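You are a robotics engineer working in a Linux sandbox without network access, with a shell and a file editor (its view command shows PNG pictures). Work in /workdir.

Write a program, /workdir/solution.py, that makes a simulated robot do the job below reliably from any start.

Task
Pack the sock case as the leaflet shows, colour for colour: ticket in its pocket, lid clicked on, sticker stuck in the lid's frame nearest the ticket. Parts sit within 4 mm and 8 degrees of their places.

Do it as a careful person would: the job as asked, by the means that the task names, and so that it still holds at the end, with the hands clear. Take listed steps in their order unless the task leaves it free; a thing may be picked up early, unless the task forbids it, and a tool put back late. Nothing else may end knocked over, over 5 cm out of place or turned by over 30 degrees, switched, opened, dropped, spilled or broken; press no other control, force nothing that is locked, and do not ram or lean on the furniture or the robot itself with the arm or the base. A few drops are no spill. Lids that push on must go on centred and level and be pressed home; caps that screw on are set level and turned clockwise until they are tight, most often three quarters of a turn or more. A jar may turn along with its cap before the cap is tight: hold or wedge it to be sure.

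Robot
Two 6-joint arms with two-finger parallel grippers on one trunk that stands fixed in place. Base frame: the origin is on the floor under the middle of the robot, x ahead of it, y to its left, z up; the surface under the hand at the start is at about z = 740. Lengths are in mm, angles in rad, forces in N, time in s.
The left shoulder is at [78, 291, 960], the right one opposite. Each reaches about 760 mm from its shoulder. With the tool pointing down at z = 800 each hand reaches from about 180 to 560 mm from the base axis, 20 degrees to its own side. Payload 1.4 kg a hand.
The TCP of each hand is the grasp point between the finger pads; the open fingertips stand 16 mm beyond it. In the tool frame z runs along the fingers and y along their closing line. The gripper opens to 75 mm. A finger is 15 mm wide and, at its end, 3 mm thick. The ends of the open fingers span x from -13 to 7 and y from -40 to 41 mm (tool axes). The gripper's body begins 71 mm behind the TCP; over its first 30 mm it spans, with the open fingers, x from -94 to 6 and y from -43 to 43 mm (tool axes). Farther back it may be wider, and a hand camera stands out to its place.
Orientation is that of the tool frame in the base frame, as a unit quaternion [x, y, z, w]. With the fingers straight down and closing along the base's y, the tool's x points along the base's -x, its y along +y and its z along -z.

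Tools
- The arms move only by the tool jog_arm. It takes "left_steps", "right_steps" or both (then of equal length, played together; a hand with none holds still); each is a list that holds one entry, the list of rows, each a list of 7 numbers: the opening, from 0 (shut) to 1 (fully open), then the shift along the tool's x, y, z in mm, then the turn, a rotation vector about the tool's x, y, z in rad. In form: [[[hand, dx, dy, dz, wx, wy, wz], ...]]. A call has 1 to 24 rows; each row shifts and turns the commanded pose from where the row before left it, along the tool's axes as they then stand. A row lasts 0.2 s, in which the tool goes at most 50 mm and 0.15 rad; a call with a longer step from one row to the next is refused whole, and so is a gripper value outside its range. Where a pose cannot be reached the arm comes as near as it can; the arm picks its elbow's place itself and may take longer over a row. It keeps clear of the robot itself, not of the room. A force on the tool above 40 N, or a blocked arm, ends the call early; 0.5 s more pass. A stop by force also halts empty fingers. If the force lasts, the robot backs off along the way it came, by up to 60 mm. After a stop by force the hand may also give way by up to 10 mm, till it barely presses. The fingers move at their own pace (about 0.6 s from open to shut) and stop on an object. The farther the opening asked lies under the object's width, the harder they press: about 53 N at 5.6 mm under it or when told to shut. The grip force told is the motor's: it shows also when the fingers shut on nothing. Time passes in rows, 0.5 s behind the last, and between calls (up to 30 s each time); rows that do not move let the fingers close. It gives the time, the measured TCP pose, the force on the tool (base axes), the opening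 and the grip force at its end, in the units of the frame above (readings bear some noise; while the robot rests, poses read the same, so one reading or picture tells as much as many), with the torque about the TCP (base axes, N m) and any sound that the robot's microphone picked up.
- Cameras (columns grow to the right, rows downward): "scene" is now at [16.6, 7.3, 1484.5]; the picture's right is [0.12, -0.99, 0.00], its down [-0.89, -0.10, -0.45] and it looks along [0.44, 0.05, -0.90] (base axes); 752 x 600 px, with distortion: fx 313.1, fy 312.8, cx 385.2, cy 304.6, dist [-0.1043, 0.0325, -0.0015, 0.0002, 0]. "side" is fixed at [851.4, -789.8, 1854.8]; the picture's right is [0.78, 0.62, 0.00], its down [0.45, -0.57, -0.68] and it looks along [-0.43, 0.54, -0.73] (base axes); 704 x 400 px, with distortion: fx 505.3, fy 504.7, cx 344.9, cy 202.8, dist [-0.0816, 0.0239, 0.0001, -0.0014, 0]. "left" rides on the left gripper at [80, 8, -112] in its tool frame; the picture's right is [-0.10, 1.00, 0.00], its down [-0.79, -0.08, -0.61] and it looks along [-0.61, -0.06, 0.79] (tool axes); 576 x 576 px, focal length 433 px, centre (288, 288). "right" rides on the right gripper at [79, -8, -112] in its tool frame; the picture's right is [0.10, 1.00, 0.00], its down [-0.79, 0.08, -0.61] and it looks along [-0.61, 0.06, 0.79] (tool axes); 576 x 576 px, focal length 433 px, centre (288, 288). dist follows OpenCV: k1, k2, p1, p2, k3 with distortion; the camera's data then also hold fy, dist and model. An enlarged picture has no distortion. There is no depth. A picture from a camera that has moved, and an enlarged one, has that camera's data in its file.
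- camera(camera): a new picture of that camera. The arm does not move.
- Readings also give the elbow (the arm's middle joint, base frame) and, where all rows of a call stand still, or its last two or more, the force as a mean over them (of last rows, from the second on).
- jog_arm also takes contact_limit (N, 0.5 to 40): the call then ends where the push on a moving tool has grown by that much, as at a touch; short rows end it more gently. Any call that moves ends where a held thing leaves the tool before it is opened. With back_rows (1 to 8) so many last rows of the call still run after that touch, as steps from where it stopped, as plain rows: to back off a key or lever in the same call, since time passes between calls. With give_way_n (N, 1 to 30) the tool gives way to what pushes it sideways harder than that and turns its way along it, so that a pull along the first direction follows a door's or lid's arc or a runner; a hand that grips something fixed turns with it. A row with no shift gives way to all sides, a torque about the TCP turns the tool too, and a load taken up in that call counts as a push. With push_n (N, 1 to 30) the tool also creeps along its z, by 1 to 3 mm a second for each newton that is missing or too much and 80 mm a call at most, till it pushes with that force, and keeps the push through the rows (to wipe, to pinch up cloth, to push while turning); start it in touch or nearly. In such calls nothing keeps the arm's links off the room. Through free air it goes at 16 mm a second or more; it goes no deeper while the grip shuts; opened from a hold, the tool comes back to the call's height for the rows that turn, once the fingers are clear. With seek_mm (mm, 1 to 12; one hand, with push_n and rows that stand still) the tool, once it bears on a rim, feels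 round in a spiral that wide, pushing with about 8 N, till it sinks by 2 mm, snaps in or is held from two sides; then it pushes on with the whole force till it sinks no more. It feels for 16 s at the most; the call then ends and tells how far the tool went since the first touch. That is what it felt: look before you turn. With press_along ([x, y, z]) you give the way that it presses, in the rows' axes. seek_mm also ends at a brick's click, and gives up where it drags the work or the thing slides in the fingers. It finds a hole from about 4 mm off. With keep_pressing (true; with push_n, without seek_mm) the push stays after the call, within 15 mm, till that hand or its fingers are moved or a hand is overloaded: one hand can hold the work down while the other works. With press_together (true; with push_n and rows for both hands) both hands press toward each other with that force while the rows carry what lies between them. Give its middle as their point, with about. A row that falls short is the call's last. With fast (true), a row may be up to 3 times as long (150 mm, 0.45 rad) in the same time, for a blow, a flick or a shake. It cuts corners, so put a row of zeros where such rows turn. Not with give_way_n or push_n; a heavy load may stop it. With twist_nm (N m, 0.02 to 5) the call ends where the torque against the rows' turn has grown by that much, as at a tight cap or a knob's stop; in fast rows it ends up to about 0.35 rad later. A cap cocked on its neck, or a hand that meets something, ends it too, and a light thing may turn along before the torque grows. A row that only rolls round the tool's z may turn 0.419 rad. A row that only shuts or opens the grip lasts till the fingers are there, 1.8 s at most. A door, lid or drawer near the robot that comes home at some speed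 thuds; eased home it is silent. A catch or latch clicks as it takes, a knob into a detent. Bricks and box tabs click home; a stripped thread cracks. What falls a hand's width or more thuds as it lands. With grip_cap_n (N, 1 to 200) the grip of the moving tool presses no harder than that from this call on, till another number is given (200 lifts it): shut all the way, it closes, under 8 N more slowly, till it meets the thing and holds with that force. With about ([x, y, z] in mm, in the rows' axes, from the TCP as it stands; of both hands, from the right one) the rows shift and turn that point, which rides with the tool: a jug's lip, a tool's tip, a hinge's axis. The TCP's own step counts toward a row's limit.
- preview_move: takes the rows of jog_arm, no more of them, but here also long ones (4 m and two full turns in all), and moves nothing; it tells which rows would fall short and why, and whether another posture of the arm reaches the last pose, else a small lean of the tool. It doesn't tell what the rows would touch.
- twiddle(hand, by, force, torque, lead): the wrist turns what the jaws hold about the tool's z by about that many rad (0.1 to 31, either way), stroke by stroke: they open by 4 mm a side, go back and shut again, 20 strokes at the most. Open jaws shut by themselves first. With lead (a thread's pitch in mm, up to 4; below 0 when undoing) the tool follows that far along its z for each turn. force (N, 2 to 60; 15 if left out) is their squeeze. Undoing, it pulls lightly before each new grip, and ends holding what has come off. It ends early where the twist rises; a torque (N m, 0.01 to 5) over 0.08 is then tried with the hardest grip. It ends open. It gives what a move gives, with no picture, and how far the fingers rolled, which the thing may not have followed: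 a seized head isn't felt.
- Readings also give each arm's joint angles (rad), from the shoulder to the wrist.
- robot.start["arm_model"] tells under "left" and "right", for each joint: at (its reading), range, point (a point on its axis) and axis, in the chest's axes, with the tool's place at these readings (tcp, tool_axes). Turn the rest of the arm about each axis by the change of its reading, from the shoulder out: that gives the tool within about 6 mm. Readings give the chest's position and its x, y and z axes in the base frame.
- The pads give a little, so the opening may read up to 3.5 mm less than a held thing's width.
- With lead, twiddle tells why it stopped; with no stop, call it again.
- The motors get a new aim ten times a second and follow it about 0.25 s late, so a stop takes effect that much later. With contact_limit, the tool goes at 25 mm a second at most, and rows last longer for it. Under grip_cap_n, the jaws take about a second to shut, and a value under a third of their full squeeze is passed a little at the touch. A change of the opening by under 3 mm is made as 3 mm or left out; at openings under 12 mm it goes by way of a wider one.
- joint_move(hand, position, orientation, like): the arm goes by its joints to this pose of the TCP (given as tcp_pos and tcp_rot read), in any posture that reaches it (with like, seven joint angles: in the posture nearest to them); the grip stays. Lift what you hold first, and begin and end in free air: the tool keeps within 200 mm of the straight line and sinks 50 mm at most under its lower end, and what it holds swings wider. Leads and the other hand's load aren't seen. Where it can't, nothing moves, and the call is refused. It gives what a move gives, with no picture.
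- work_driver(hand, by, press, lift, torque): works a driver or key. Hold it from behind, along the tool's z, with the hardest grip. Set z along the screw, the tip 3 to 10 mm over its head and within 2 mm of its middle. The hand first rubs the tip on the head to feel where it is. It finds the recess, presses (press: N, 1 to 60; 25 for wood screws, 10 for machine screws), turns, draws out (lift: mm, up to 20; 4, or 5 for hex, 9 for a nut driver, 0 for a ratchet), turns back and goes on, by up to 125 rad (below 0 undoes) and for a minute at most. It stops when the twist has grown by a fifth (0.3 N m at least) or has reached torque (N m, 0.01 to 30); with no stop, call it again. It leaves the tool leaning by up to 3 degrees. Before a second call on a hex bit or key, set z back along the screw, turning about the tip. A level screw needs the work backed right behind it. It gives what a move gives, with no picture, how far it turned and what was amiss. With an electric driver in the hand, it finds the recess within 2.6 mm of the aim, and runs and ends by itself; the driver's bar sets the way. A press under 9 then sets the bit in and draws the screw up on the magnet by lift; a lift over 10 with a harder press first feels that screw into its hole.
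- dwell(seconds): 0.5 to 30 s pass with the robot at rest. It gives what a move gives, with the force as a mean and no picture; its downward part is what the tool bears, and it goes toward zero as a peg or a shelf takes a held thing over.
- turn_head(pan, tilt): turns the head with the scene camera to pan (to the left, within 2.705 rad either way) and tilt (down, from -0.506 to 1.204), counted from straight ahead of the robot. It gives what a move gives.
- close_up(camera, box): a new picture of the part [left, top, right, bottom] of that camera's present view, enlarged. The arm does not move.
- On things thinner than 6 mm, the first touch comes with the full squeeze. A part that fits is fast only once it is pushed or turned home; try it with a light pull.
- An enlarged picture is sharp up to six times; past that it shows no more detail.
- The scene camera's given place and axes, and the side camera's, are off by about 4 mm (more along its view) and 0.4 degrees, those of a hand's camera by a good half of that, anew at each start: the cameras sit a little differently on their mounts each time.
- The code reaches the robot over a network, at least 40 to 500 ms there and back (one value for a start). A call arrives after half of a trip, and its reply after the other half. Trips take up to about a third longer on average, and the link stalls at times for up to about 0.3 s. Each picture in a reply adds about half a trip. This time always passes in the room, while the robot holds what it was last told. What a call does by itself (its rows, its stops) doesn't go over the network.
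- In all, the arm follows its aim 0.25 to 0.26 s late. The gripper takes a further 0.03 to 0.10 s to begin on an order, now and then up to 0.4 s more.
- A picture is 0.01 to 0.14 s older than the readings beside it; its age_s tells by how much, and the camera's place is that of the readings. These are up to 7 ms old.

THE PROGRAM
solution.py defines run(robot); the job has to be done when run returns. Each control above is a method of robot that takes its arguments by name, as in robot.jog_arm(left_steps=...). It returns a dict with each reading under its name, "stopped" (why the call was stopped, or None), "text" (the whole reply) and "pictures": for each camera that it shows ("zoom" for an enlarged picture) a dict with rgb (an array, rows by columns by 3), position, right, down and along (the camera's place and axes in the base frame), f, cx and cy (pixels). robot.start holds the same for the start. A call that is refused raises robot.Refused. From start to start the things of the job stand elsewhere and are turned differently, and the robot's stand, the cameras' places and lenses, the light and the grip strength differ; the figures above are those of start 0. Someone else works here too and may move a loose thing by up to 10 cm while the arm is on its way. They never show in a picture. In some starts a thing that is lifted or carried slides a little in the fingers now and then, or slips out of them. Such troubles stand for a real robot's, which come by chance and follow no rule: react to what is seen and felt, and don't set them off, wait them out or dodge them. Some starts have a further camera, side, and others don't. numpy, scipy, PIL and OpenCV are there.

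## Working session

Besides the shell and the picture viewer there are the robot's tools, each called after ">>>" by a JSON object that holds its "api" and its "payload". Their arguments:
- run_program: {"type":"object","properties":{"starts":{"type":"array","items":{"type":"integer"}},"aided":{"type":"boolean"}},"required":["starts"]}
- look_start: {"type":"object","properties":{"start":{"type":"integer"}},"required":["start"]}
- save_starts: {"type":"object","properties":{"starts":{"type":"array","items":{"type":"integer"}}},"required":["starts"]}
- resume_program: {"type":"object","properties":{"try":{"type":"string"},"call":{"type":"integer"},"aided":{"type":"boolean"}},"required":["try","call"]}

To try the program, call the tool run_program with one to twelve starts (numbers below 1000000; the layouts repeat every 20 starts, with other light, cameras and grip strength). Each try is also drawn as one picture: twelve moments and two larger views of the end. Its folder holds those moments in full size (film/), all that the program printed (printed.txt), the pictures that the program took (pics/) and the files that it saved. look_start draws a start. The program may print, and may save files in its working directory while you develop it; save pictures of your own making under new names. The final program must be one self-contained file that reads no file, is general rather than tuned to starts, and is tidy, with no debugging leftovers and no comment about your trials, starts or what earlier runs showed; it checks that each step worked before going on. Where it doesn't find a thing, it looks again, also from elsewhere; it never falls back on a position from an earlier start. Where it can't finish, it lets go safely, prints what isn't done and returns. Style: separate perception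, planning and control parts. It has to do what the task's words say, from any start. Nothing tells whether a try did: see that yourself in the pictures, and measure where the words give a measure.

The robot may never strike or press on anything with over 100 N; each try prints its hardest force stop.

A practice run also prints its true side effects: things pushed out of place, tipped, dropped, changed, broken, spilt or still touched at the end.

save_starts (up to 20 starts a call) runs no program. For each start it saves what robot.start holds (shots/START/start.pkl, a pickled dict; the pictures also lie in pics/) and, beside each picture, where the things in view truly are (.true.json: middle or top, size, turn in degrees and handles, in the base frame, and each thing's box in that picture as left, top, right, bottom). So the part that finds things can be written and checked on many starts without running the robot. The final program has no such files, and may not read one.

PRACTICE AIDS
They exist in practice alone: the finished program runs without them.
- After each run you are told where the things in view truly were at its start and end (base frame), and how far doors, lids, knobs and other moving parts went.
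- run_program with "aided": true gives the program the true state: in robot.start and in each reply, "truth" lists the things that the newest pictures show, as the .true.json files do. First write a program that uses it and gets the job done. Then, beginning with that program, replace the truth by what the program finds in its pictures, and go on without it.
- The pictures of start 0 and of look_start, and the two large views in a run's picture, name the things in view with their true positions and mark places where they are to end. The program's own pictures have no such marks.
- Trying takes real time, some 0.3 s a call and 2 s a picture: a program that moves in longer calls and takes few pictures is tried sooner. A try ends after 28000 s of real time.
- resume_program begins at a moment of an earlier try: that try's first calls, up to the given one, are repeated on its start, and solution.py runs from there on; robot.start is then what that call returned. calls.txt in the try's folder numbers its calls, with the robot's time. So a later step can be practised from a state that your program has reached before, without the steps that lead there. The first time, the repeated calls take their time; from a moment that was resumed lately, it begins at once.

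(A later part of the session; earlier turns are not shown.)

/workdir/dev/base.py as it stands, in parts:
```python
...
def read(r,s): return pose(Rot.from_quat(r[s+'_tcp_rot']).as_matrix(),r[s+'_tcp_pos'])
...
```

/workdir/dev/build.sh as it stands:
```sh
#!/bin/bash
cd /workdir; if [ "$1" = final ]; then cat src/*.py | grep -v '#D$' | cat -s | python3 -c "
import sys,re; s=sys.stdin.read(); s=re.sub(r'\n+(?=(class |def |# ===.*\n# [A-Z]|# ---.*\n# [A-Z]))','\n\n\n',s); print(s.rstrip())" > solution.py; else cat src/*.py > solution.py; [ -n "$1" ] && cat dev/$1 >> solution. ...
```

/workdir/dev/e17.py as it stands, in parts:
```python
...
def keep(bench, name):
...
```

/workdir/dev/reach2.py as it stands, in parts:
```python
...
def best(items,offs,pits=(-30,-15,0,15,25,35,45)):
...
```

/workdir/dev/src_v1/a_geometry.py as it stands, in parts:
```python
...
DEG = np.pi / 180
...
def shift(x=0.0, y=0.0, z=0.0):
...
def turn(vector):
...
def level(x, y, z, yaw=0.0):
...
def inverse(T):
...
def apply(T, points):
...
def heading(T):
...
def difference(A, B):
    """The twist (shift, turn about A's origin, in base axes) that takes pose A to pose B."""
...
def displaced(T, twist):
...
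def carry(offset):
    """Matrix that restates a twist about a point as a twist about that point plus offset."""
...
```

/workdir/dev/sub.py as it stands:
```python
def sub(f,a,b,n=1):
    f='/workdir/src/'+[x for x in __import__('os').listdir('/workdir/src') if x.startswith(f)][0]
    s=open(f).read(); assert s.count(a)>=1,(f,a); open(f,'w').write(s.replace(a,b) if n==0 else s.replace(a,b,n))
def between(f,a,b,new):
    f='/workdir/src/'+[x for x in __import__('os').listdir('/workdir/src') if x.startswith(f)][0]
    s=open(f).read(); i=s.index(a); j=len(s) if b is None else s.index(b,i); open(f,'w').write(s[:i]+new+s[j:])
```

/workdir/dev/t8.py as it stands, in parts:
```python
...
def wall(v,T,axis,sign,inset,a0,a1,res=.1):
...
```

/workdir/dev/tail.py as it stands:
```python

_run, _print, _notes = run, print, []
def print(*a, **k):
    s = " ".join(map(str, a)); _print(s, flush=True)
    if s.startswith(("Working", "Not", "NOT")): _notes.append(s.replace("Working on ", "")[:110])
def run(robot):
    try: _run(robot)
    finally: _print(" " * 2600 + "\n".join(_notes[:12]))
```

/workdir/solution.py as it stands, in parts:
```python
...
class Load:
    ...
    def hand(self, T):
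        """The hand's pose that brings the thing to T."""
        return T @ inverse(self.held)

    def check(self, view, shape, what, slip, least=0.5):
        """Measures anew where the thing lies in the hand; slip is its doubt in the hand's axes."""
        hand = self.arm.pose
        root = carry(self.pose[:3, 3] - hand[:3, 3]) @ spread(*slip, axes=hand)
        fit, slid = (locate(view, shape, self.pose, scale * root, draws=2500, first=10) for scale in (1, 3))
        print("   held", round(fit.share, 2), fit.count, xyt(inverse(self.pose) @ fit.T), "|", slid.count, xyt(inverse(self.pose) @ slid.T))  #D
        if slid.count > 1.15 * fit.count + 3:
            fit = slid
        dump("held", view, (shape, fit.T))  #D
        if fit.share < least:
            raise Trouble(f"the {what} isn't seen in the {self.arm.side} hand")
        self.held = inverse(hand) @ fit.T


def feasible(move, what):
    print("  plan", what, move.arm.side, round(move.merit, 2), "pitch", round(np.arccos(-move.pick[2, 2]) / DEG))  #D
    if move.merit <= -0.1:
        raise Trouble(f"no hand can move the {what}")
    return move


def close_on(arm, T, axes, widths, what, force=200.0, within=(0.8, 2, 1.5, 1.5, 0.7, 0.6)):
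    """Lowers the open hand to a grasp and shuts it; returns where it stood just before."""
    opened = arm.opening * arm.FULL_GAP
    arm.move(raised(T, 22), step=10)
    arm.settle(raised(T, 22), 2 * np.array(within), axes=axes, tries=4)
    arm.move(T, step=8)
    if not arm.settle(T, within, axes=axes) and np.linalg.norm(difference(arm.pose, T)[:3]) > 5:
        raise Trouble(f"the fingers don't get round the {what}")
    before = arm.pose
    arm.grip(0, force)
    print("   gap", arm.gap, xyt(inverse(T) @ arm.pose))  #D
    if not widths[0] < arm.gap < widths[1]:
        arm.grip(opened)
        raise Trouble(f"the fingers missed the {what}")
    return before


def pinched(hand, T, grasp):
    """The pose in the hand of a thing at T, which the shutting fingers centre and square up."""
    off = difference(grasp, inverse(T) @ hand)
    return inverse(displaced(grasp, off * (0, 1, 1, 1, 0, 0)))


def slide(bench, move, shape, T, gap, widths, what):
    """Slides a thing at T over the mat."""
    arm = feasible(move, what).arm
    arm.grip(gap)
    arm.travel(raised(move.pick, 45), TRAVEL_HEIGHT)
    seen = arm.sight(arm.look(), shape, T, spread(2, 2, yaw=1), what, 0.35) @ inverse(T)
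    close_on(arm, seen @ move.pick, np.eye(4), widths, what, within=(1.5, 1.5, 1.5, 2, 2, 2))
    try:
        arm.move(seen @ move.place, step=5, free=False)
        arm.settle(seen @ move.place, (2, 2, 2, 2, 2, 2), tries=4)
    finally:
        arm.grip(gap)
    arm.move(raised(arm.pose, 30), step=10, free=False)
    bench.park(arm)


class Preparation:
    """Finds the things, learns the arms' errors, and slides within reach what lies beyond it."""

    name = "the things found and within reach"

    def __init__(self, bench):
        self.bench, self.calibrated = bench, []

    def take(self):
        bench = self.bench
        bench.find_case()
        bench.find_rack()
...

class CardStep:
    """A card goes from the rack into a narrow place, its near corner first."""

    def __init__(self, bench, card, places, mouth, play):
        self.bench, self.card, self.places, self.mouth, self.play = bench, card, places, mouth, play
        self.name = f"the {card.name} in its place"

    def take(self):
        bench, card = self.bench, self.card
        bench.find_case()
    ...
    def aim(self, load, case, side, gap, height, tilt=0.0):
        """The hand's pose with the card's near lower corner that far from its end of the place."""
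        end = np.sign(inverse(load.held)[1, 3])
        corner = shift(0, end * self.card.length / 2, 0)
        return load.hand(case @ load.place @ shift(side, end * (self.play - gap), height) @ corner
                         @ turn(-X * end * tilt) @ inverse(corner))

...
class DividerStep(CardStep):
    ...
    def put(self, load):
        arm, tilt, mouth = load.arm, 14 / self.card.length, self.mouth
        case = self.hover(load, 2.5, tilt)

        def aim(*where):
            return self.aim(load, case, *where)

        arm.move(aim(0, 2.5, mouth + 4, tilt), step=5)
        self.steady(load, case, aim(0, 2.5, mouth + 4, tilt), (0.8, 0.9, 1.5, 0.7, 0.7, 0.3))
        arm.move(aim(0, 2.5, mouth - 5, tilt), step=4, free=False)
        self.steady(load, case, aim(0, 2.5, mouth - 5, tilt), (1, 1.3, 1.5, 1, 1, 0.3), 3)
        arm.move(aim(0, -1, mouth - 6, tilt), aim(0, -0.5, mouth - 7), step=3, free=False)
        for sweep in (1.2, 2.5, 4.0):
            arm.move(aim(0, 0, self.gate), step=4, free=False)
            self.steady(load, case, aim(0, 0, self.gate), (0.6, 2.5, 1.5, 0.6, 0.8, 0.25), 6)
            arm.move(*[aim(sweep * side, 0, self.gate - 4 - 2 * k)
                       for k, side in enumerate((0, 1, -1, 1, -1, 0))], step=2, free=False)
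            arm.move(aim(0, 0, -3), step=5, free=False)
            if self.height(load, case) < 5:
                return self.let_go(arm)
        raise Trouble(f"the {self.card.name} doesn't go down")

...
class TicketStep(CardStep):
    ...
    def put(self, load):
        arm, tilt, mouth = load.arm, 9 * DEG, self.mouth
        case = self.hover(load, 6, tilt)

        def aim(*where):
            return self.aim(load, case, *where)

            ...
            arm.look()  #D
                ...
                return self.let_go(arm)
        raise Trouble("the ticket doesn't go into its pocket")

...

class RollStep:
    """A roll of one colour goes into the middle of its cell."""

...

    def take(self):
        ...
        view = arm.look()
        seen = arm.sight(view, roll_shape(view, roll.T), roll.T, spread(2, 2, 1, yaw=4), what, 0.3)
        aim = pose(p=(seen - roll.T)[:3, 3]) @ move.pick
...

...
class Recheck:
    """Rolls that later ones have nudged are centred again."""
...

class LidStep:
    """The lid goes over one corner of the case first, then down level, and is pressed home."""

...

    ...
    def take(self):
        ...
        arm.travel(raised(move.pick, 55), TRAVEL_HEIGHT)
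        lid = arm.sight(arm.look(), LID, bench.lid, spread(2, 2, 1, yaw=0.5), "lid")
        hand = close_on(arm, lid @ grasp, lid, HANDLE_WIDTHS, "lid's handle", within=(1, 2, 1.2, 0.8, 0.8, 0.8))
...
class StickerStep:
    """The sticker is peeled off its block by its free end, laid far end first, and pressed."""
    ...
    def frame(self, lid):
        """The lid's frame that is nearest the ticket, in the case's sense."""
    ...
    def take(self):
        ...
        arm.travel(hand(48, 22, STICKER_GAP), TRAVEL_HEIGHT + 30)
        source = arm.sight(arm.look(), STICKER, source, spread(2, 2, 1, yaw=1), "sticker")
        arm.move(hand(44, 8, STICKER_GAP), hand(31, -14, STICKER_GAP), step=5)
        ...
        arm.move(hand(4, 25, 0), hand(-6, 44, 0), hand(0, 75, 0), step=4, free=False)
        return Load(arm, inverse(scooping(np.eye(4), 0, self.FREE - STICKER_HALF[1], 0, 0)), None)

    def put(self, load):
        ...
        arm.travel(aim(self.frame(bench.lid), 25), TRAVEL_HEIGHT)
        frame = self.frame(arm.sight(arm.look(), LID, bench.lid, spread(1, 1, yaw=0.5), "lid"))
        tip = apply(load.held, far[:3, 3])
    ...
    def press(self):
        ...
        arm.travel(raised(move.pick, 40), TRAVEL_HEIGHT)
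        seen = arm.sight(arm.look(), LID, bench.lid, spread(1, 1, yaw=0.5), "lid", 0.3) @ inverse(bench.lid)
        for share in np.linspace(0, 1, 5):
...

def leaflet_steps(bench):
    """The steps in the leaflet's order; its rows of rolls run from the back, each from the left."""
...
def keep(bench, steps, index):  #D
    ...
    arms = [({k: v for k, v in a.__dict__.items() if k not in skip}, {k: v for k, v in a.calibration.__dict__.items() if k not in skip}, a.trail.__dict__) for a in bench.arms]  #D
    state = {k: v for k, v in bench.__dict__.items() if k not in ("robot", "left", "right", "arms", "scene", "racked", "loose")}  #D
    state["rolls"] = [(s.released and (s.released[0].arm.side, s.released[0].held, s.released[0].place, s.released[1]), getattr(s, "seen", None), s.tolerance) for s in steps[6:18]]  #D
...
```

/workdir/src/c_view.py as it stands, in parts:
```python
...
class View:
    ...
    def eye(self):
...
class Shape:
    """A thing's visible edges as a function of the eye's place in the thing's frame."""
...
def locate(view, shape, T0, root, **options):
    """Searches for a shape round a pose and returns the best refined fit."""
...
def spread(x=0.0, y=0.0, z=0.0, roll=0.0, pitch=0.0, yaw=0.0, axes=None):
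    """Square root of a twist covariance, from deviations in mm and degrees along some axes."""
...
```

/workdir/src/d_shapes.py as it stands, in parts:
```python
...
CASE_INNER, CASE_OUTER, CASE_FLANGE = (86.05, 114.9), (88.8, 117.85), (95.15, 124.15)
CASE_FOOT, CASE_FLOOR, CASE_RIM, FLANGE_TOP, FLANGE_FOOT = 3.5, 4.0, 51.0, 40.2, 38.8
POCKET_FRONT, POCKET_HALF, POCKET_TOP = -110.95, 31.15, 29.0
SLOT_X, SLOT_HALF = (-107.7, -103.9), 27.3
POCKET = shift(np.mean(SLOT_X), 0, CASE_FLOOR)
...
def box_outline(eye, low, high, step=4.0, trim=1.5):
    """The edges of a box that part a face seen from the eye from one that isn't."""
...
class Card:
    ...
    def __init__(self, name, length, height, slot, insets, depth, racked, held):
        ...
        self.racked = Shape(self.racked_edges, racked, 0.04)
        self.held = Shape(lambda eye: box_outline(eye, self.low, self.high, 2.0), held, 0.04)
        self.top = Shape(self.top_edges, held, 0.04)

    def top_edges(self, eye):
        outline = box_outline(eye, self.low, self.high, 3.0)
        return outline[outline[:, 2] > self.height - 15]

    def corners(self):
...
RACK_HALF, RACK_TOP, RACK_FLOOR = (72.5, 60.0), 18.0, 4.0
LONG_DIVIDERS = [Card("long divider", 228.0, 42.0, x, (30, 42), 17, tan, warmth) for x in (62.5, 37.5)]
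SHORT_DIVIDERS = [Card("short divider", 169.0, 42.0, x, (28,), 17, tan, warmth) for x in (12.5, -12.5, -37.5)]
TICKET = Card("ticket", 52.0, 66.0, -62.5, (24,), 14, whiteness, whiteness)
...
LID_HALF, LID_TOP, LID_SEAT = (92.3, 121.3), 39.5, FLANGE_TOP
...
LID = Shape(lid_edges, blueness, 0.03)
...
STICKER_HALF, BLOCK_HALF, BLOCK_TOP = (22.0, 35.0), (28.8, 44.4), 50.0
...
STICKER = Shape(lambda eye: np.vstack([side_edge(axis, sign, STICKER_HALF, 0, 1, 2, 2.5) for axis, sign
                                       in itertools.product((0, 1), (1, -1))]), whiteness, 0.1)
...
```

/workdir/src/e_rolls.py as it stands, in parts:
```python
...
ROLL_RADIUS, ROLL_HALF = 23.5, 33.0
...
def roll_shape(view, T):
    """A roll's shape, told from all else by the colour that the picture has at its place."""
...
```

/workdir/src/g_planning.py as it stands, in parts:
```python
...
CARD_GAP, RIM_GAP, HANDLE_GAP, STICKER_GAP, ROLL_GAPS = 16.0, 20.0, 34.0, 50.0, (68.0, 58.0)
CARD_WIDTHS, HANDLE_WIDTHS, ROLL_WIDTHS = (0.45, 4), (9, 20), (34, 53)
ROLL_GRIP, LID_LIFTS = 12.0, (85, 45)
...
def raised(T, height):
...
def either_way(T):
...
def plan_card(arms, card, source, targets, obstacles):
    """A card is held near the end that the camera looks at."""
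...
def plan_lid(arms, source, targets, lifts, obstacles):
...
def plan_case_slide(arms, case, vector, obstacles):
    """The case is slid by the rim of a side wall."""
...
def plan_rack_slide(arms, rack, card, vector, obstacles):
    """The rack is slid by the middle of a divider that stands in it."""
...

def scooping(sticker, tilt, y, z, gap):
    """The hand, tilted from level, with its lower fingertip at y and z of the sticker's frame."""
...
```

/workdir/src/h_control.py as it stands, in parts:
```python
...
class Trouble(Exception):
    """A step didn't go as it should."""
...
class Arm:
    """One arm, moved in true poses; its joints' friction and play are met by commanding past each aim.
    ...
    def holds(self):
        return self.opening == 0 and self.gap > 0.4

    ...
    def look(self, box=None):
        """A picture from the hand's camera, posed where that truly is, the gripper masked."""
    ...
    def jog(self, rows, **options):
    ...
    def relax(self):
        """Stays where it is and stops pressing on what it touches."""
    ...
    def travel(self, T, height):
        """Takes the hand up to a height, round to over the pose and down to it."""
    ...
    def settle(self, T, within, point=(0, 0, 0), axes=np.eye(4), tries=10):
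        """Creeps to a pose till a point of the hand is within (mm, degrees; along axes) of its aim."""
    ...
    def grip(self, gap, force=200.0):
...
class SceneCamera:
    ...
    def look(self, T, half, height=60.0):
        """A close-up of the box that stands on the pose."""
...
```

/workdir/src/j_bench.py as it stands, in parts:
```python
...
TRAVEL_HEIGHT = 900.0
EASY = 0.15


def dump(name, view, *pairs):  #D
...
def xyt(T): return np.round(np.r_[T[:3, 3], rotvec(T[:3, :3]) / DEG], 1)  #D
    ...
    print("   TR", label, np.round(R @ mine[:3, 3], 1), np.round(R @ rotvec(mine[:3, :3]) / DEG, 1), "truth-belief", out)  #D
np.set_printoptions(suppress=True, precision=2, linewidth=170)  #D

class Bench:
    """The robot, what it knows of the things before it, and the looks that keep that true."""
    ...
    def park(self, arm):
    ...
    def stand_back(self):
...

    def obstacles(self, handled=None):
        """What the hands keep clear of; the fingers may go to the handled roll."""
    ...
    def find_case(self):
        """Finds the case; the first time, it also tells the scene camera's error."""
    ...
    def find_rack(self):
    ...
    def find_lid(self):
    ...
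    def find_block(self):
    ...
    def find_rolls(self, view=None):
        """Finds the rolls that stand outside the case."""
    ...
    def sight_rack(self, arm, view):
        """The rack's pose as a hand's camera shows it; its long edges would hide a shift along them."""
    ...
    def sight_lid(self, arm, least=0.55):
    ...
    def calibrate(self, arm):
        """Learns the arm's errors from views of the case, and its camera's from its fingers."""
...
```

```bash
cd /workdir; cp src/k_job.py dev/k_job_024.py; python3 - <<'E'
s=open('/workdir/src/k_job.py').read()
i=[s.index(x) for x in ('class CardStep','class RollStep','class LidStep','def leaflet_steps')]
for n,a,b in (('l_cards',i[0],i[1]),('m_rolls',i[1],i[2]),('n_lid',i[2],i[3]),('o_run',i[3],None)): open('/workdir/src/%s.py'%n,'w').write(s[a:b])
E
cat > src/k_job.py <<'E'


class Load:
    """A thing in a hand: its pose there, its place in the case's frame, and where it was taken."""

    def __init__(self, arm, held, place, thinnest=0.3):
        self.arm, self.held, self.place, self.thinnest = arm, held, place, thinnest
        self.as_taken, self.source = held, arm.pose

    @property
    def pose(self):
        return self.arm.pose @ self.held

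    def kept(self):
        return self.arm.holds() and self.arm.gap >= self.thinnest

    def hand(self, T):
        """The hand's pose that brings the thing to T."""
        return T @ inverse(self.held)

    def check(self, view, shape, what, slip, least=0.5):
        """Measures anew where the thing lies in the hand; slip is its doubt in the hand's axes."""
        if not self.kept():
            raise Trouble(f"the {what} has slipped out of the {self.arm.side} hand")
        hand = self.arm.pose
        T = hand @ self.as_taken
        root = carry(T[:3, 3] - hand[:3, 3]) @ spread(*slip, axes=hand)
        fit, slid = (locate(view, shape, T, scale * root, draws=2500, first=10) for scale in (1, 3))
        print("   held", round(fit.share, 2), round(fit.score), xyt(inverse(T) @ fit.T), "|", round(slid.share, 2), round(slid.score), xyt(inverse(T) @ slid.T))  #D
        if slid.score > fit.score + 7:
            fit = slid
        dump("held", view, (shape, fit.T))  #D
        if fit.share < least:
            raise Trouble(f"the {what} isn't seen in the {self.arm.side} hand")
        self.held = inverse(hand) @ fit.T

    def put_back(self):
        self.arm.travel(raised(self.source, 45), TRAVEL_HEIGHT + 30)
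        self.arm.move(raised(self.source, 2), step=5, free=False)
        self.arm.grip(self.arm.gap + 14)
        self.arm.move(raised(self.source, 45), step=10, free=False)


def feasible(move, what):
    print("  plan", what, move.arm.side, round(move.merit, 2), "pitch", round(np.arccos(-move.pick[2, 2]) / DEG))  #D
    if move.merit <= -0.1:
        raise Trouble(f"no hand can move the {what}")
    return move


def close_on(arm, T, axes, widths, what, force=200.0, within=(0.8, 2, 1.5, 1.5, 0.7, 0.6)):
    """Lowers the open hand to a grasp and shuts it; returns where it stood just before."""
    opened = arm.opening * arm.FULL_GAP
    arm.move(raised(T, 22), step=10)
    arm.settle(raised(T, 22), 2 * np.array(within), axes=axes, tries=4)
    arm.move(T, step=8)
    if (arm.pose - T)[2, 3] < 7:
        arm.settle(T, within, axes=axes, tries=7)
    if np.linalg.norm(difference(arm.pose, T)[:3]) > 5:
        arm.failures.append(T)
        raise Trouble(f"the fingers don't get round the {what}")
    before = arm.pose
    arm.grip(0, force)
    print("   gap", arm.gap, xyt(inverse(T) @ arm.pose))  #D
    if not widths[0] < arm.gap < widths[1]:
        arm.grip(opened)
        raise Trouble(f"the fingers missed the {what}")
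    return before


def pinched(hand, T, grasp):
    """The pose in the hand of a thing at T, which the shutting fingers centre and square up."""
    off = difference(grasp, inverse(T) @ hand)
    return inverse(displaced(grasp, off * (0, 1, 1, 1, 0, 0)))


class Preparation:
    """Finds the things, learns the arms' errors, and slides within reach what lies beyond it."""

    name = "the things found and within reach"

    def __init__(self, bench):
        self.bench, self.calibrated = bench, []
        self.goals = None

    def take(self):
        bench = self.bench
        bench.find_case()
        bench.find_rack()
        bench.find_lid()
        bench.find_block()
        bench.find_rolls()
        for arm in bench.arms:
            if arm not in self.calibrated:
                bench.calibrate(arm)
                self.calibrated.append(arm)
                bench.park(arm)
        if self.goals is None:
            self.goals = plan_room(bench.arms, bench.case, bench.lid, bench.rack, bench.block,
                                   bench.obstacles())
        while self.goals:
            what, goal = self.goals[0]
            {"case": self.slide_case, "lid": self.slide_lid, "rack": self.slide_rack}[what](goal)
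            self.goals.pop(0)

    def slide(self, move, sight, T, gap, widths, what):
        """Slides a thing at T over the mat."""
        arm = feasible(move, what).arm
        arm.grip(gap)
        arm.travel(raised(move.pick, 45), TRAVEL_HEIGHT)
        seen = sight(arm) @ inverse(T)
        close_on(arm, seen @ move.pick, np.eye(4), widths, what, within=(1.5, 1.5, 1.5, 2, 2, 2))
        try:
            arm.move(seen @ move.place, step=5, free=False)
            print("   slid", xyt(inverse(seen @ move.place) @ arm.pose))  #D
            arm.relax()
        finally:
            arm.grip(gap)
        arm.move(raised(arm.pose, 30), step=10, free=False)
        self.bench.park(arm)

    def slide_case(self, goal):
        bench = self.bench
        vector = goal - bench.case[:3, 3]
        self.slide(plan_case_slide(bench.arms, bench.case, vector, bench.obstacles()),
                   lambda arm: bench.sight_case(arm, arm.look()), bench.case, RIM_GAP, (0.5, 6), "case")
        bench.case = pose(p=vector) @ bench.case
        bench.find_case()

    def slide_lid(self, goal):
        bench = self.bench
        target = pose(bench.lid[:3, :3], goal)
        self.slide(plan_lid(bench.arms, bench.lid, [target], (40, 40), bench.obstacles()),
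                   bench.sight_lid, bench.lid, HANDLE_GAP, HANDLE_WIDTHS, "lid")
        bench.lid = target
        bench.find_lid()

    def slide_rack(self, goal):
        bench = self.bench
        vector = goal - bench.rack[:3, 3]
        self.slide(plan_rack_slide(bench.arms, bench.rack, bench.racked[1], vector, bench.obstacles()),
                   lambda arm: bench.sight_rack(arm, arm.look()), bench.rack, CARD_GAP, CARD_WIDTHS, "rack")
        bench.rack = pose(p=vector) @ bench.rack
        bench.find_rack()

    def done(self):
        return self.goals == []


E
cat > src/l_cards.py <<'E'
class CardStep:
    """A card goes from the rack into a narrow place, its near corner first."""

    def __init__(self, bench, card, places, mouth, play):
        self.bench, self.card, self.places, self.mouth, self.play = bench, card, places, mouth, play
        self.name = f"the {card.name} in its place"
        self.released = False
        self.amiss = None

    def take(self):
        bench, card = self.bench, self.card
        if self.released and self.done():
            return None
        bench.find_case()
        if self.amiss is None:
            bench.find_rack()
        source = bench.rack @ card.in_rack if self.amiss is None else bench.case @ self.amiss
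        move = feasible(plan_card(bench.arms[::-1], card, source, [bench.case @ T for T in self.places],
                                  bench.obstacles()), card.name)
        arm, grasp = move.arm, inverse(source) @ move.pick
        arm.grip(CARD_GAP)
        arm.travel(raised(move.pick, 50), TRAVEL_HEIGHT)
        source = self.sight(arm, arm.look())
        tc("source", source)  #D
        hand = close_on(arm, source @ grasp, source, CARD_WIDTHS, card.name)
        bench.racked = [other for other in bench.racked if other is not card]
        self.released = False
        load = Load(arm, pinched(hand, source, grasp), inverse(bench.case) @ move.place @ inverse(grasp))
        arm.move(raised(arm.pose, 35), step=8, free=False)
        tc("lifted", load.pose, arm)  #D
        return load

    def sight(self, arm, view):
        """The card's pose, in the rack or where it stands amiss, as a hand's camera shows it."""
        bench, card = self.bench, self.card
        if self.amiss is None:
            shape, T = card.racked, bench.sight_rack(arm, view) @ card.in_rack
        else:
            shape, T = card.top, bench.sight_case(arm, view, least=0.45) @ self.amiss
        fit = locate(view, shape, T, spread(1, 1, 0.5, 0.3, 0.5, 0.4, T), draws=1500, first=8)
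        print("   racked", round(fit.share, 2), fit.count, xyt(inverse(T) @ fit.T))  #D
        dump("racked", view, (shape, fit.T))  #D
        if fit.share < 0.4 * bench.strictness:
            raise Trouble(f"the {card.name} isn't seen where it should stand")
        return fit.T

    def corner(self, load):
        """The card's near lower corner."""
        return shift(y=np.sign(inverse(load.held)[1, 3]) * self.card.length / 2)

    def aim(self, load, case, gap, height, tilt=0.0, side=0.0, swing=0.0):
        """The hand's pose with the card's near lower corner that far from its end of the place.

        The far end is higher by tilt and to the side by swing.
        """
        corner, length = self.corner(load), self.card.length
        end = np.sign(corner[1, 3])
        return load.hand(case @ load.place @ shift(side, end * (self.play - gap), height) @ corner
                         @ turn(end * np.array([-tilt, 0, swing]) / length) @ inverse(corner))

    def where(self, load, case):
        """The gap and the height of the card's near lower corner."""
        corner = self.corner(load)
        _, along, height = (inverse(case @ load.place @ corner) @ load.pose @ corner)[:3, 3]
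        print("   at", np.round([_, self.play - along * np.sign(corner[1, 3]), height], 1), xyt(inverse(case @ load.place) @ load.pose)[3:], load.arm.force)  #D
        return self.play - along * np.sign(corner[1, 3]), height

    def sight_case(self, load, view, doubt=1.0):
        return self.bench.sight_case(load.arm, view, [apply(load.pose, self.card.corners())], doubt=doubt)

    def steady(self, load, case, T, within, tries=8):
        return load.arm.settle(T, within, (load.held @ self.corner(load))[:3, 3], case @ load.place, tries)

    def seat(self, load, case, gap):
        """Pushes the card home and lets go, unless it is held up."""
        arm = load.arm
        arm.move(self.aim(load, case, gap, -7), step=5, free=False)
        if self.where(load, case)[1] > 10:
            return False
        tc("seated", load.pose, arm)  #D
        arm.relax()
        arm.grip(CARD_GAP)
        self.released = True
        arm.move(raised(arm.pose, 30), step=10, free=False)
        return True

    def done(self):
        """Looks whether the card is down; if it stands amiss, notes how."""
        bench, card = self.bench, self.card
        if not self.released:
            return False
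        bench.find_case()
        seat, half = bench.case @ self.places[0], card.length / 2
        guesses = [seat] + [seat @ shift(y=y) @ turn(-X * np.sign(y) * np.arcsin(self.mouth / card.length))
                            @ shift(y=-y) for y in (-half, half) if self.mouth < half]
        fits = [locate(bench.shown, card.top, T, spread(1, 1, 3, 1.5, 0.5, 0.5, T), draws=1500, first=8)
                for T in guesses]
        fit = max(fits, key=lambda fit: fit.score + 12 * (fit is fits[0]))
        off = np.linalg.norm(apply(inverse(seat) @ fit.T, card.corners()) - card.corners(), axis=1).max()
        print("  seated", round(fit.share, 2), xyt(inverse(seat) @ fit.T), round(off, 1), [round(f.score) for f in fits])  #D
        dump("seated", bench.shown, (card.top, fit.T))  #D
        if fit.share < 0.35 * bench.strictness:
            raise Trouble(f"the {card.name} isn't seen in the case")
        self.amiss = inverse(bench.case) @ fit.T if off > 9 else None
        return self.amiss is None


class DividerStep(CardStep):
    """The near corner goes under the rim and up to the wall; then the far end clears its wall."""

    TILT = 22.0

    def __init__(self, bench, card, place, gate):
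        self.between_guides = abs(place[0, 0]) > 0.5
        span = CASE_INNER[1] if self.between_guides else CASE_INNER[0]
        super().__init__(bench, card, either_way(place), CASE_RIM - CASE_FLOOR, span - card.length / 2)
        self.gate = gate

    def put(self, load):
        bench, arm, mouth = self.bench, load.arm, self.mouth
        arm.travel(self.aim(load, bench.case, 4, mouth + 16, self.TILT), TRAVEL_HEIGHT + 15)
        view = arm.look()
        load.check(view, self.card.held, self.card.name, (2, 0.5, 1.2, 0.5, 0.9, 0.12), 0.3)
        case = self.sight_case(load, view)
        tc("hover", load.pose, arm, case)  #D

        def aim(*where, **options):
            return self.aim(load, case, *where, **options)

        arm.move(aim(4, mouth + 5, self.TILT), step=5)
        self.steady(load, case, aim(4, mouth + 5, self.TILT), (0.8, 1, 1.5, 0.7, 0.7, 0.3))
        arm.move(aim(4, mouth - 8, self.TILT), step=4, free=False)
        self.steady(load, case, aim(4, mouth - 8, self.TILT), (1, 2, 8, 1.5, 1.5, 0.4), 3)
        self.where(load, case)  #D
        arm.move(aim(-3, mouth - 8, self.TILT), aim(-2.5, mouth - 9), step=3, free=False)
        gap, height = self.where(load, case)
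        if height > mouth - 2:
            raise Trouble(f"the {self.card.name} is held up at the rim")
        case = self.sight_case(load, arm.look(), 2.0)
        gap = min(self.where(load, case)[0], 1.5) + 0.4 * (not self.between_guides)
        for sweep in (1.5, 3.0, 4.5):
            arm.move(aim(gap, self.gate), step=4, free=False)
            self.steady(load, case, aim(gap, self.gate), (0.7, 3, 5, 1, 1, 0.25), 5)
            sides = sweep * np.array([0, 1, -1, 1, -1, 0])
            arm.move(*[aim(gap - 0.7, self.gate - 4 - 2 * k, side=0 if self.between_guides else side,
                           swing=1.5 * side if self.between_guides else 0)
                       for k, side in enumerate(sides)], step=2, free=False)
            if self.where(load, case)[1] < self.gate - 6 and self.seat(load, case, gap):
                return
        raise Trouble(f"the {self.card.name} doesn't go down")


class TicketStep(CardStep):
    """The ticket is measured in the hand over the bare mat, where it shows best."""

    TILT = 12.0

    def __init__(self, bench):
        super().__init__(bench, TICKET, [POCKET], POCKET_TOP - POCKET[2, 3], SLOT_HALF - TICKET.length / 2)

    def put(self, load):
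        bench, arm, mouth = self.bench, load.arm, self.mouth
        over = self.aim(load, bench.case, 7, mouth + 18, self.TILT)
        beside = bench.case @ shift(-32, 70 * np.sign(arm.kinematics.base[1]), 25) @ inverse(bench.case)
        arm.travel(beside @ over, TRAVEL_HEIGHT + 15)
        load.check(arm.look(), TICKET.held, "ticket", (1.5, 0.4, 1.2, 0.6, 1, 0.5), 0.35)
        tc("beside", load.pose, arm)  #D
        arm.move(raised(over, 25), over, step=10)
        case = self.sight_case(load, arm.look())
        tc("hover", load.pose, arm, case)  #D

        def aim(*where, **options):
            return self.aim(load, case, *where, **options)

        for sweep in (1.0, 2.2, 3.5):
            arm.move(aim(7, mouth + 5, self.TILT), step=4, free=False)
            self.steady(load, case, aim(7, mouth + 5, self.TILT), (0.5, 1.5, 1.5, 1, 1, 0.6))
            arm.move(*[aim(7, mouth + 1 - 1.7 * k, self.TILT, side=sweep * side)
                       for k, side in enumerate((0, 1, -1, 1, -1, 0))], step=2, free=False)
            self.where(load, case)  #D
            arm.move(aim(-2.5, mouth - 8, self.TILT), aim(-2, mouth - 9), aim(-1, mouth - 15), step=3, free=False)
            gap, height = self.where(load, case)
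            if height < mouth - 7 and self.seat(load, case, gap + 0.5):
                bench.ticket_in = True
                return
        raise Trouble("the ticket doesn't go into its pocket")


E
cat > src/o_run.py <<'E'
def leaflet_steps(bench):
    """The steps in the leaflet's order; its rows of rolls run from the back, each from the left."""
    rows = (("teal", "white", "white", "teal"), ("red", "yellow", "red", "yellow"),
            ("black", "black", "blue", "blue"))
    steps = [Preparation(bench)]
    steps += [DividerStep(bench, card, level(x, 0, CASE_FLOOR), 38)
              for card, x in zip(LONG_DIVIDERS, (29, -29))]
    steps += [DividerStep(bench, card, level(0, y, CASE_FLOOR, np.pi / 2), 27)
              for card, y in zip(SHORT_DIVIDERS, (58, 0, -58))]
    rolls = [RollStep(bench, colour, shift(x, y, CASE_FLOOR + ROLL_HALF))
             for x, row in zip((58, 0, -58), rows) for y, colour in zip((87, 29, -29, -87), row)]
    return steps + rolls + [Recheck(bench, rolls), TicketStep(bench), LidStep(bench), StickerStep(bench)]


def perform(bench, step, attempts=8):
    """Takes, puts and looks till the step is seen to be done; after trouble it looks afresh."""
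    load, troubles = None, 0
    for _ in range(attempts):
        bench.strictness = 1.0 if troubles < 2 else 0.65
        try:
            bench.stand_back()
            if load is not None and load.kept():
                bench.find_case()
            else:
                bench.open_hands()
                load = step.take()
            if load is not None:
                step.put(load)
            bench.stand_back()
            if step.done():
                return True
        except (Trouble, bench.robot.Refused) as trouble:
            print(f"Working on {step.name}: {trouble}")
            troubles += 1
    try:
        if load is not None and load.kept():
            load.put_back()
        bench.stand_back()
    except (Trouble, bench.robot.Refused) as trouble:
        print(f"Clearing the hands: {trouble}")
    return False


def run(robot):
    bench = Bench(robot)
    steps = leaflet_steps(bench)
    import pickle; pickle.dump(robot.start, open("start.pkl", "wb"))  #D
    for index, step in enumerate(steps):
        if ONLY and index not in ONLY: continue  #D
        print("==", index, step.name, max(a.time for a in bench.arms))  #D
        keep(bench, steps, index)  #D
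        if not perform(bench, step):
            print("Not done:", "; ".join(step.name for step in steps[index:]))
            if index > 5: continue  #D
            return


ONLY = None  #D
E
sed -n '/^def keep/,$p' dev/k_job_024.py >> src/o_run.py
cd dev; python3 - <<'E'
from sub import *
sub('h_','return self.opening == 0 and self.gap > 0.4','return self.opening == 0')
sub('j_','''    def obstacles(self, handled=None):''','''    def open_hands(self):
        for arm in self.arms:
            if arm.holds():
                arm.grip(arm.FULL_GAP)

    def obstacles(self, handled=None):''')
sub('j_','''EASY = 0.15
''','')
sub('j_','''np.set_printoptions(''','''def tc(label, T, arm=None, case=None):  #D
    if arm is not None and Arm.truth is not None: arm.robot.camera(camera="scene") if 0 else arm.jog([[arm.opening, 0, 0, 0, 0, 0, 0]])  #D
    things = Arm.truth["things"] if isinstance(Arm.truth, dict) else Arm.truth  #D
    things = [t for t in things or [] if "roll" not in t["name"]]  #D
    if not things: return  #D
    c = apply(T, (0, 0, 21)); t = min(things, key=lambda t: np.linalg.norm(np.array(t["centre"]) - c))  #D
    if "ticket" in t["name"]: c = apply(T, (0, 0, 33))  #D
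    print("   TC", label, "belief", np.round(c, 1), "truth-belief", np.round(np.array(t["centre"]) - c, 1), "tilt", round(np.arccos(min(T[2, 2], 1)) / DEG, 1), t.get("tilt"), "yaw", round(heading(T) / DEG, 1), t.get("turn", t.get("yaw")), "" if case is None else xyt(case))  #D
np.set_printoptions(''')
sub('g_','''def scooping(''','''def plan_room(arms, case, lid, rack, block, obstacles):
    """Short slides, as (thing, goal), that bring the case's far side and the ticket within reach."""
    goals = []
    if plan_lid(arms, lid, either_way(case @ shift(z=LID_SEAT)), LID_LIFTS, obstacles).merit < 0.3:
        free = POCKET_FRONT - apply(inverse(case), block[:3, 3])[0] - BLOCK_HALF[0]
        nearer = np.clip(free - 6, 0, 33)
        goals.append(("case", apply(case, (-nearer, -np.sqrt(44 ** 2 - nearer ** 2), 0))))
    elif plan_card(arms, TICKET, rack @ TICKET.in_rack, [case @ POCKET], obstacles).merit < 0.15:
        farther = np.clip(205 - (rack @ TICKET.in_rack)[0, 3], 10, 40)
        free = apply(inverse(rack), lid[:3, 3])[0] - LID_HALF[0] - RACK_HALF[0]
        if free < farther + 1:
            goals.append(("lid", lid[:3, 3] + X * (farther + 4 - free)))
        goals.append(("rack", rack[:3, 3] + X * farther))
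    return goals


def scooping(''')
sub('m_','seen = arm.sight(view, roll_shape(view, roll.T), roll.T, spread(2, 2, 1, yaw=4), what, 0.3)','seen = bench.sight(arm, view, roll_shape(view, roll.T), roll.T, spread(2, 2, 1, yaw=4), what, 0.3).T')
sub('n_','lid = arm.sight(arm.look(), LID, bench.lid, spread(2, 2, 1, yaw=0.5), "lid")','lid = bench.sight_lid(arm)')
sub('n_','source = arm.sight(arm.look(), STICKER, source, spread(2, 2, 1, yaw=1), "sticker")','source = bench.sight(arm, arm.look(), STICKER, source, spread(2, 2, 1, yaw=1), "sticker", 0.5).T')
sub('n_','self.frame(arm.sight(arm.look(), LID, bench.lid, spread(1, 1, yaw=0.5), "lid"))','self.frame(bench.sight_lid(arm, 0.4))')
sub('n_','arm.sight(arm.look(), LID, bench.lid, spread(1, 1, yaw=0.5), "lid", 0.3) @','bench.sight_lid(arm, 0.3) @')
sub('n_',', 0, 0)), None)',', 0, 0)), None, -1)')
sub('o_','"racked", "loose")','"racked", "loose", "shown")') if '"shown")' not in open('/workdir/src/o_run.py').read() else None
sub('d_','''        self.held = Shape(lambda eye: box_outline(eye, self.low, self.high, 2.0), held, 0.04)
''','''        self.held = Shape(self.held_edges, held, 0.04)
''')
sub('d_','''    def top_edges(self, eye):
        outline = box_outline(eye, self.low, self.high, 3.0)
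''','''    def held_edges(self, eye):
        """The outline, in which the short edges across the card count as much as long ones."""
        outline = box_outline(eye, self.low, self.high, 2.0)
        across = np.abs(outline[:, 3]) > 0.5
        return np.vstack([outline[~across]] + [outline[across]] * 5)

    def top_edges(self, eye):
        outline = self.held_edges(eye)
''')
E
cd ..; python3 -c "
import json;d=json.load(open('/workdir/shots/0/pics/000_scene.true.json'));print(str(d)[:500])"; echo "ONLY = [0,1,2,3,4,5,19]" > dev/only.py; dev/build.sh only.py
```

```text
{'time_s': 0.0, 'things': [{'name': 'long divider', 'centre': [346.0, -310.0, 774.0], 'size': [228.0, 2.0, 42.0], 'yaw': -90.0, 'tilt': 0, 'foot_top_z': [753.0, 795.0], 'box': [478, 317, 572, 334]}, {'name': 'long divider', 'centre': [321.0, -310.0, 774.0], 'size': [228.0, 2.0, 42.0], 'yaw': -90.0, 'tilt': 0, 'foot_top_z': [753.0, 795.0], 'box': [478, 327, 573, 344]}, {'name': 'short divider', 'centre': [296.0, -310.0, 774.0], 'size': [169.0, 2.0, 42.0], 'yaw': -90.0, 'tilt': 0, 'foot_top_z': [7
```

```bash
cd /workdir; wc -l src/*.py dev/tail.py dev/only.py; cat dev/only.py; cat dev/tail.py; cat dev/build.sh; ls
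```

```text
    93 src/a_geometry.py
    66 src/b_kinematics.py
   250 src/c_view.py
   177 src/d_shapes.py
   114 src/e_rolls.py
    57 src/f_calibration.py
   217 src/g_planning.py
   289 src/h_control.py
   236 src/j_bench.py
   149 src/k_job.py
   188 src/l_cards.py
   107 src/m_rolls.py
   164 src/n_lid.py
    65 src/o_run.py
     8 dev/tail.py
     1 dev/only.py
  2181 total
ONLY = [0,1,2,3,4,5,19]

_run, _print, _notes = run, print, []
def print(*a, **k):
    s = " ".join(map(str, a)); _print(s, flush=True)
    if s.startswith(("Working", "Not", "NOT")): _notes.append(s.replace("Working on ", "")[:110])
def run(robot):
    try: _run(robot)
    finally: _print(" " * 2600 + "\n".join(_notes[:12]))
#!/bin/bash
cd /workdir; if [ "$1" = final ]; then cat src/*.py | grep -v '#D$' | cat -s | python3 -c "
import sys,re; s=sys.stdin.read(); s=re.sub(r'\n+(?=(class |def |# ===.*\n# [A-Z]|# ---.*\n# [A-Z]))','\n\n\n',s); print(s.rstrip())" > solution.py; else cat src/*.py > solution.py; [ -n "$1" ] && cat dev/$1 >> solution.py; cat dev/tail.py >> solution.py; fi; python3 -m py_compile solution.py
__pycache__
dev
pics
runs
shots
solution.py
src
start0
view
```

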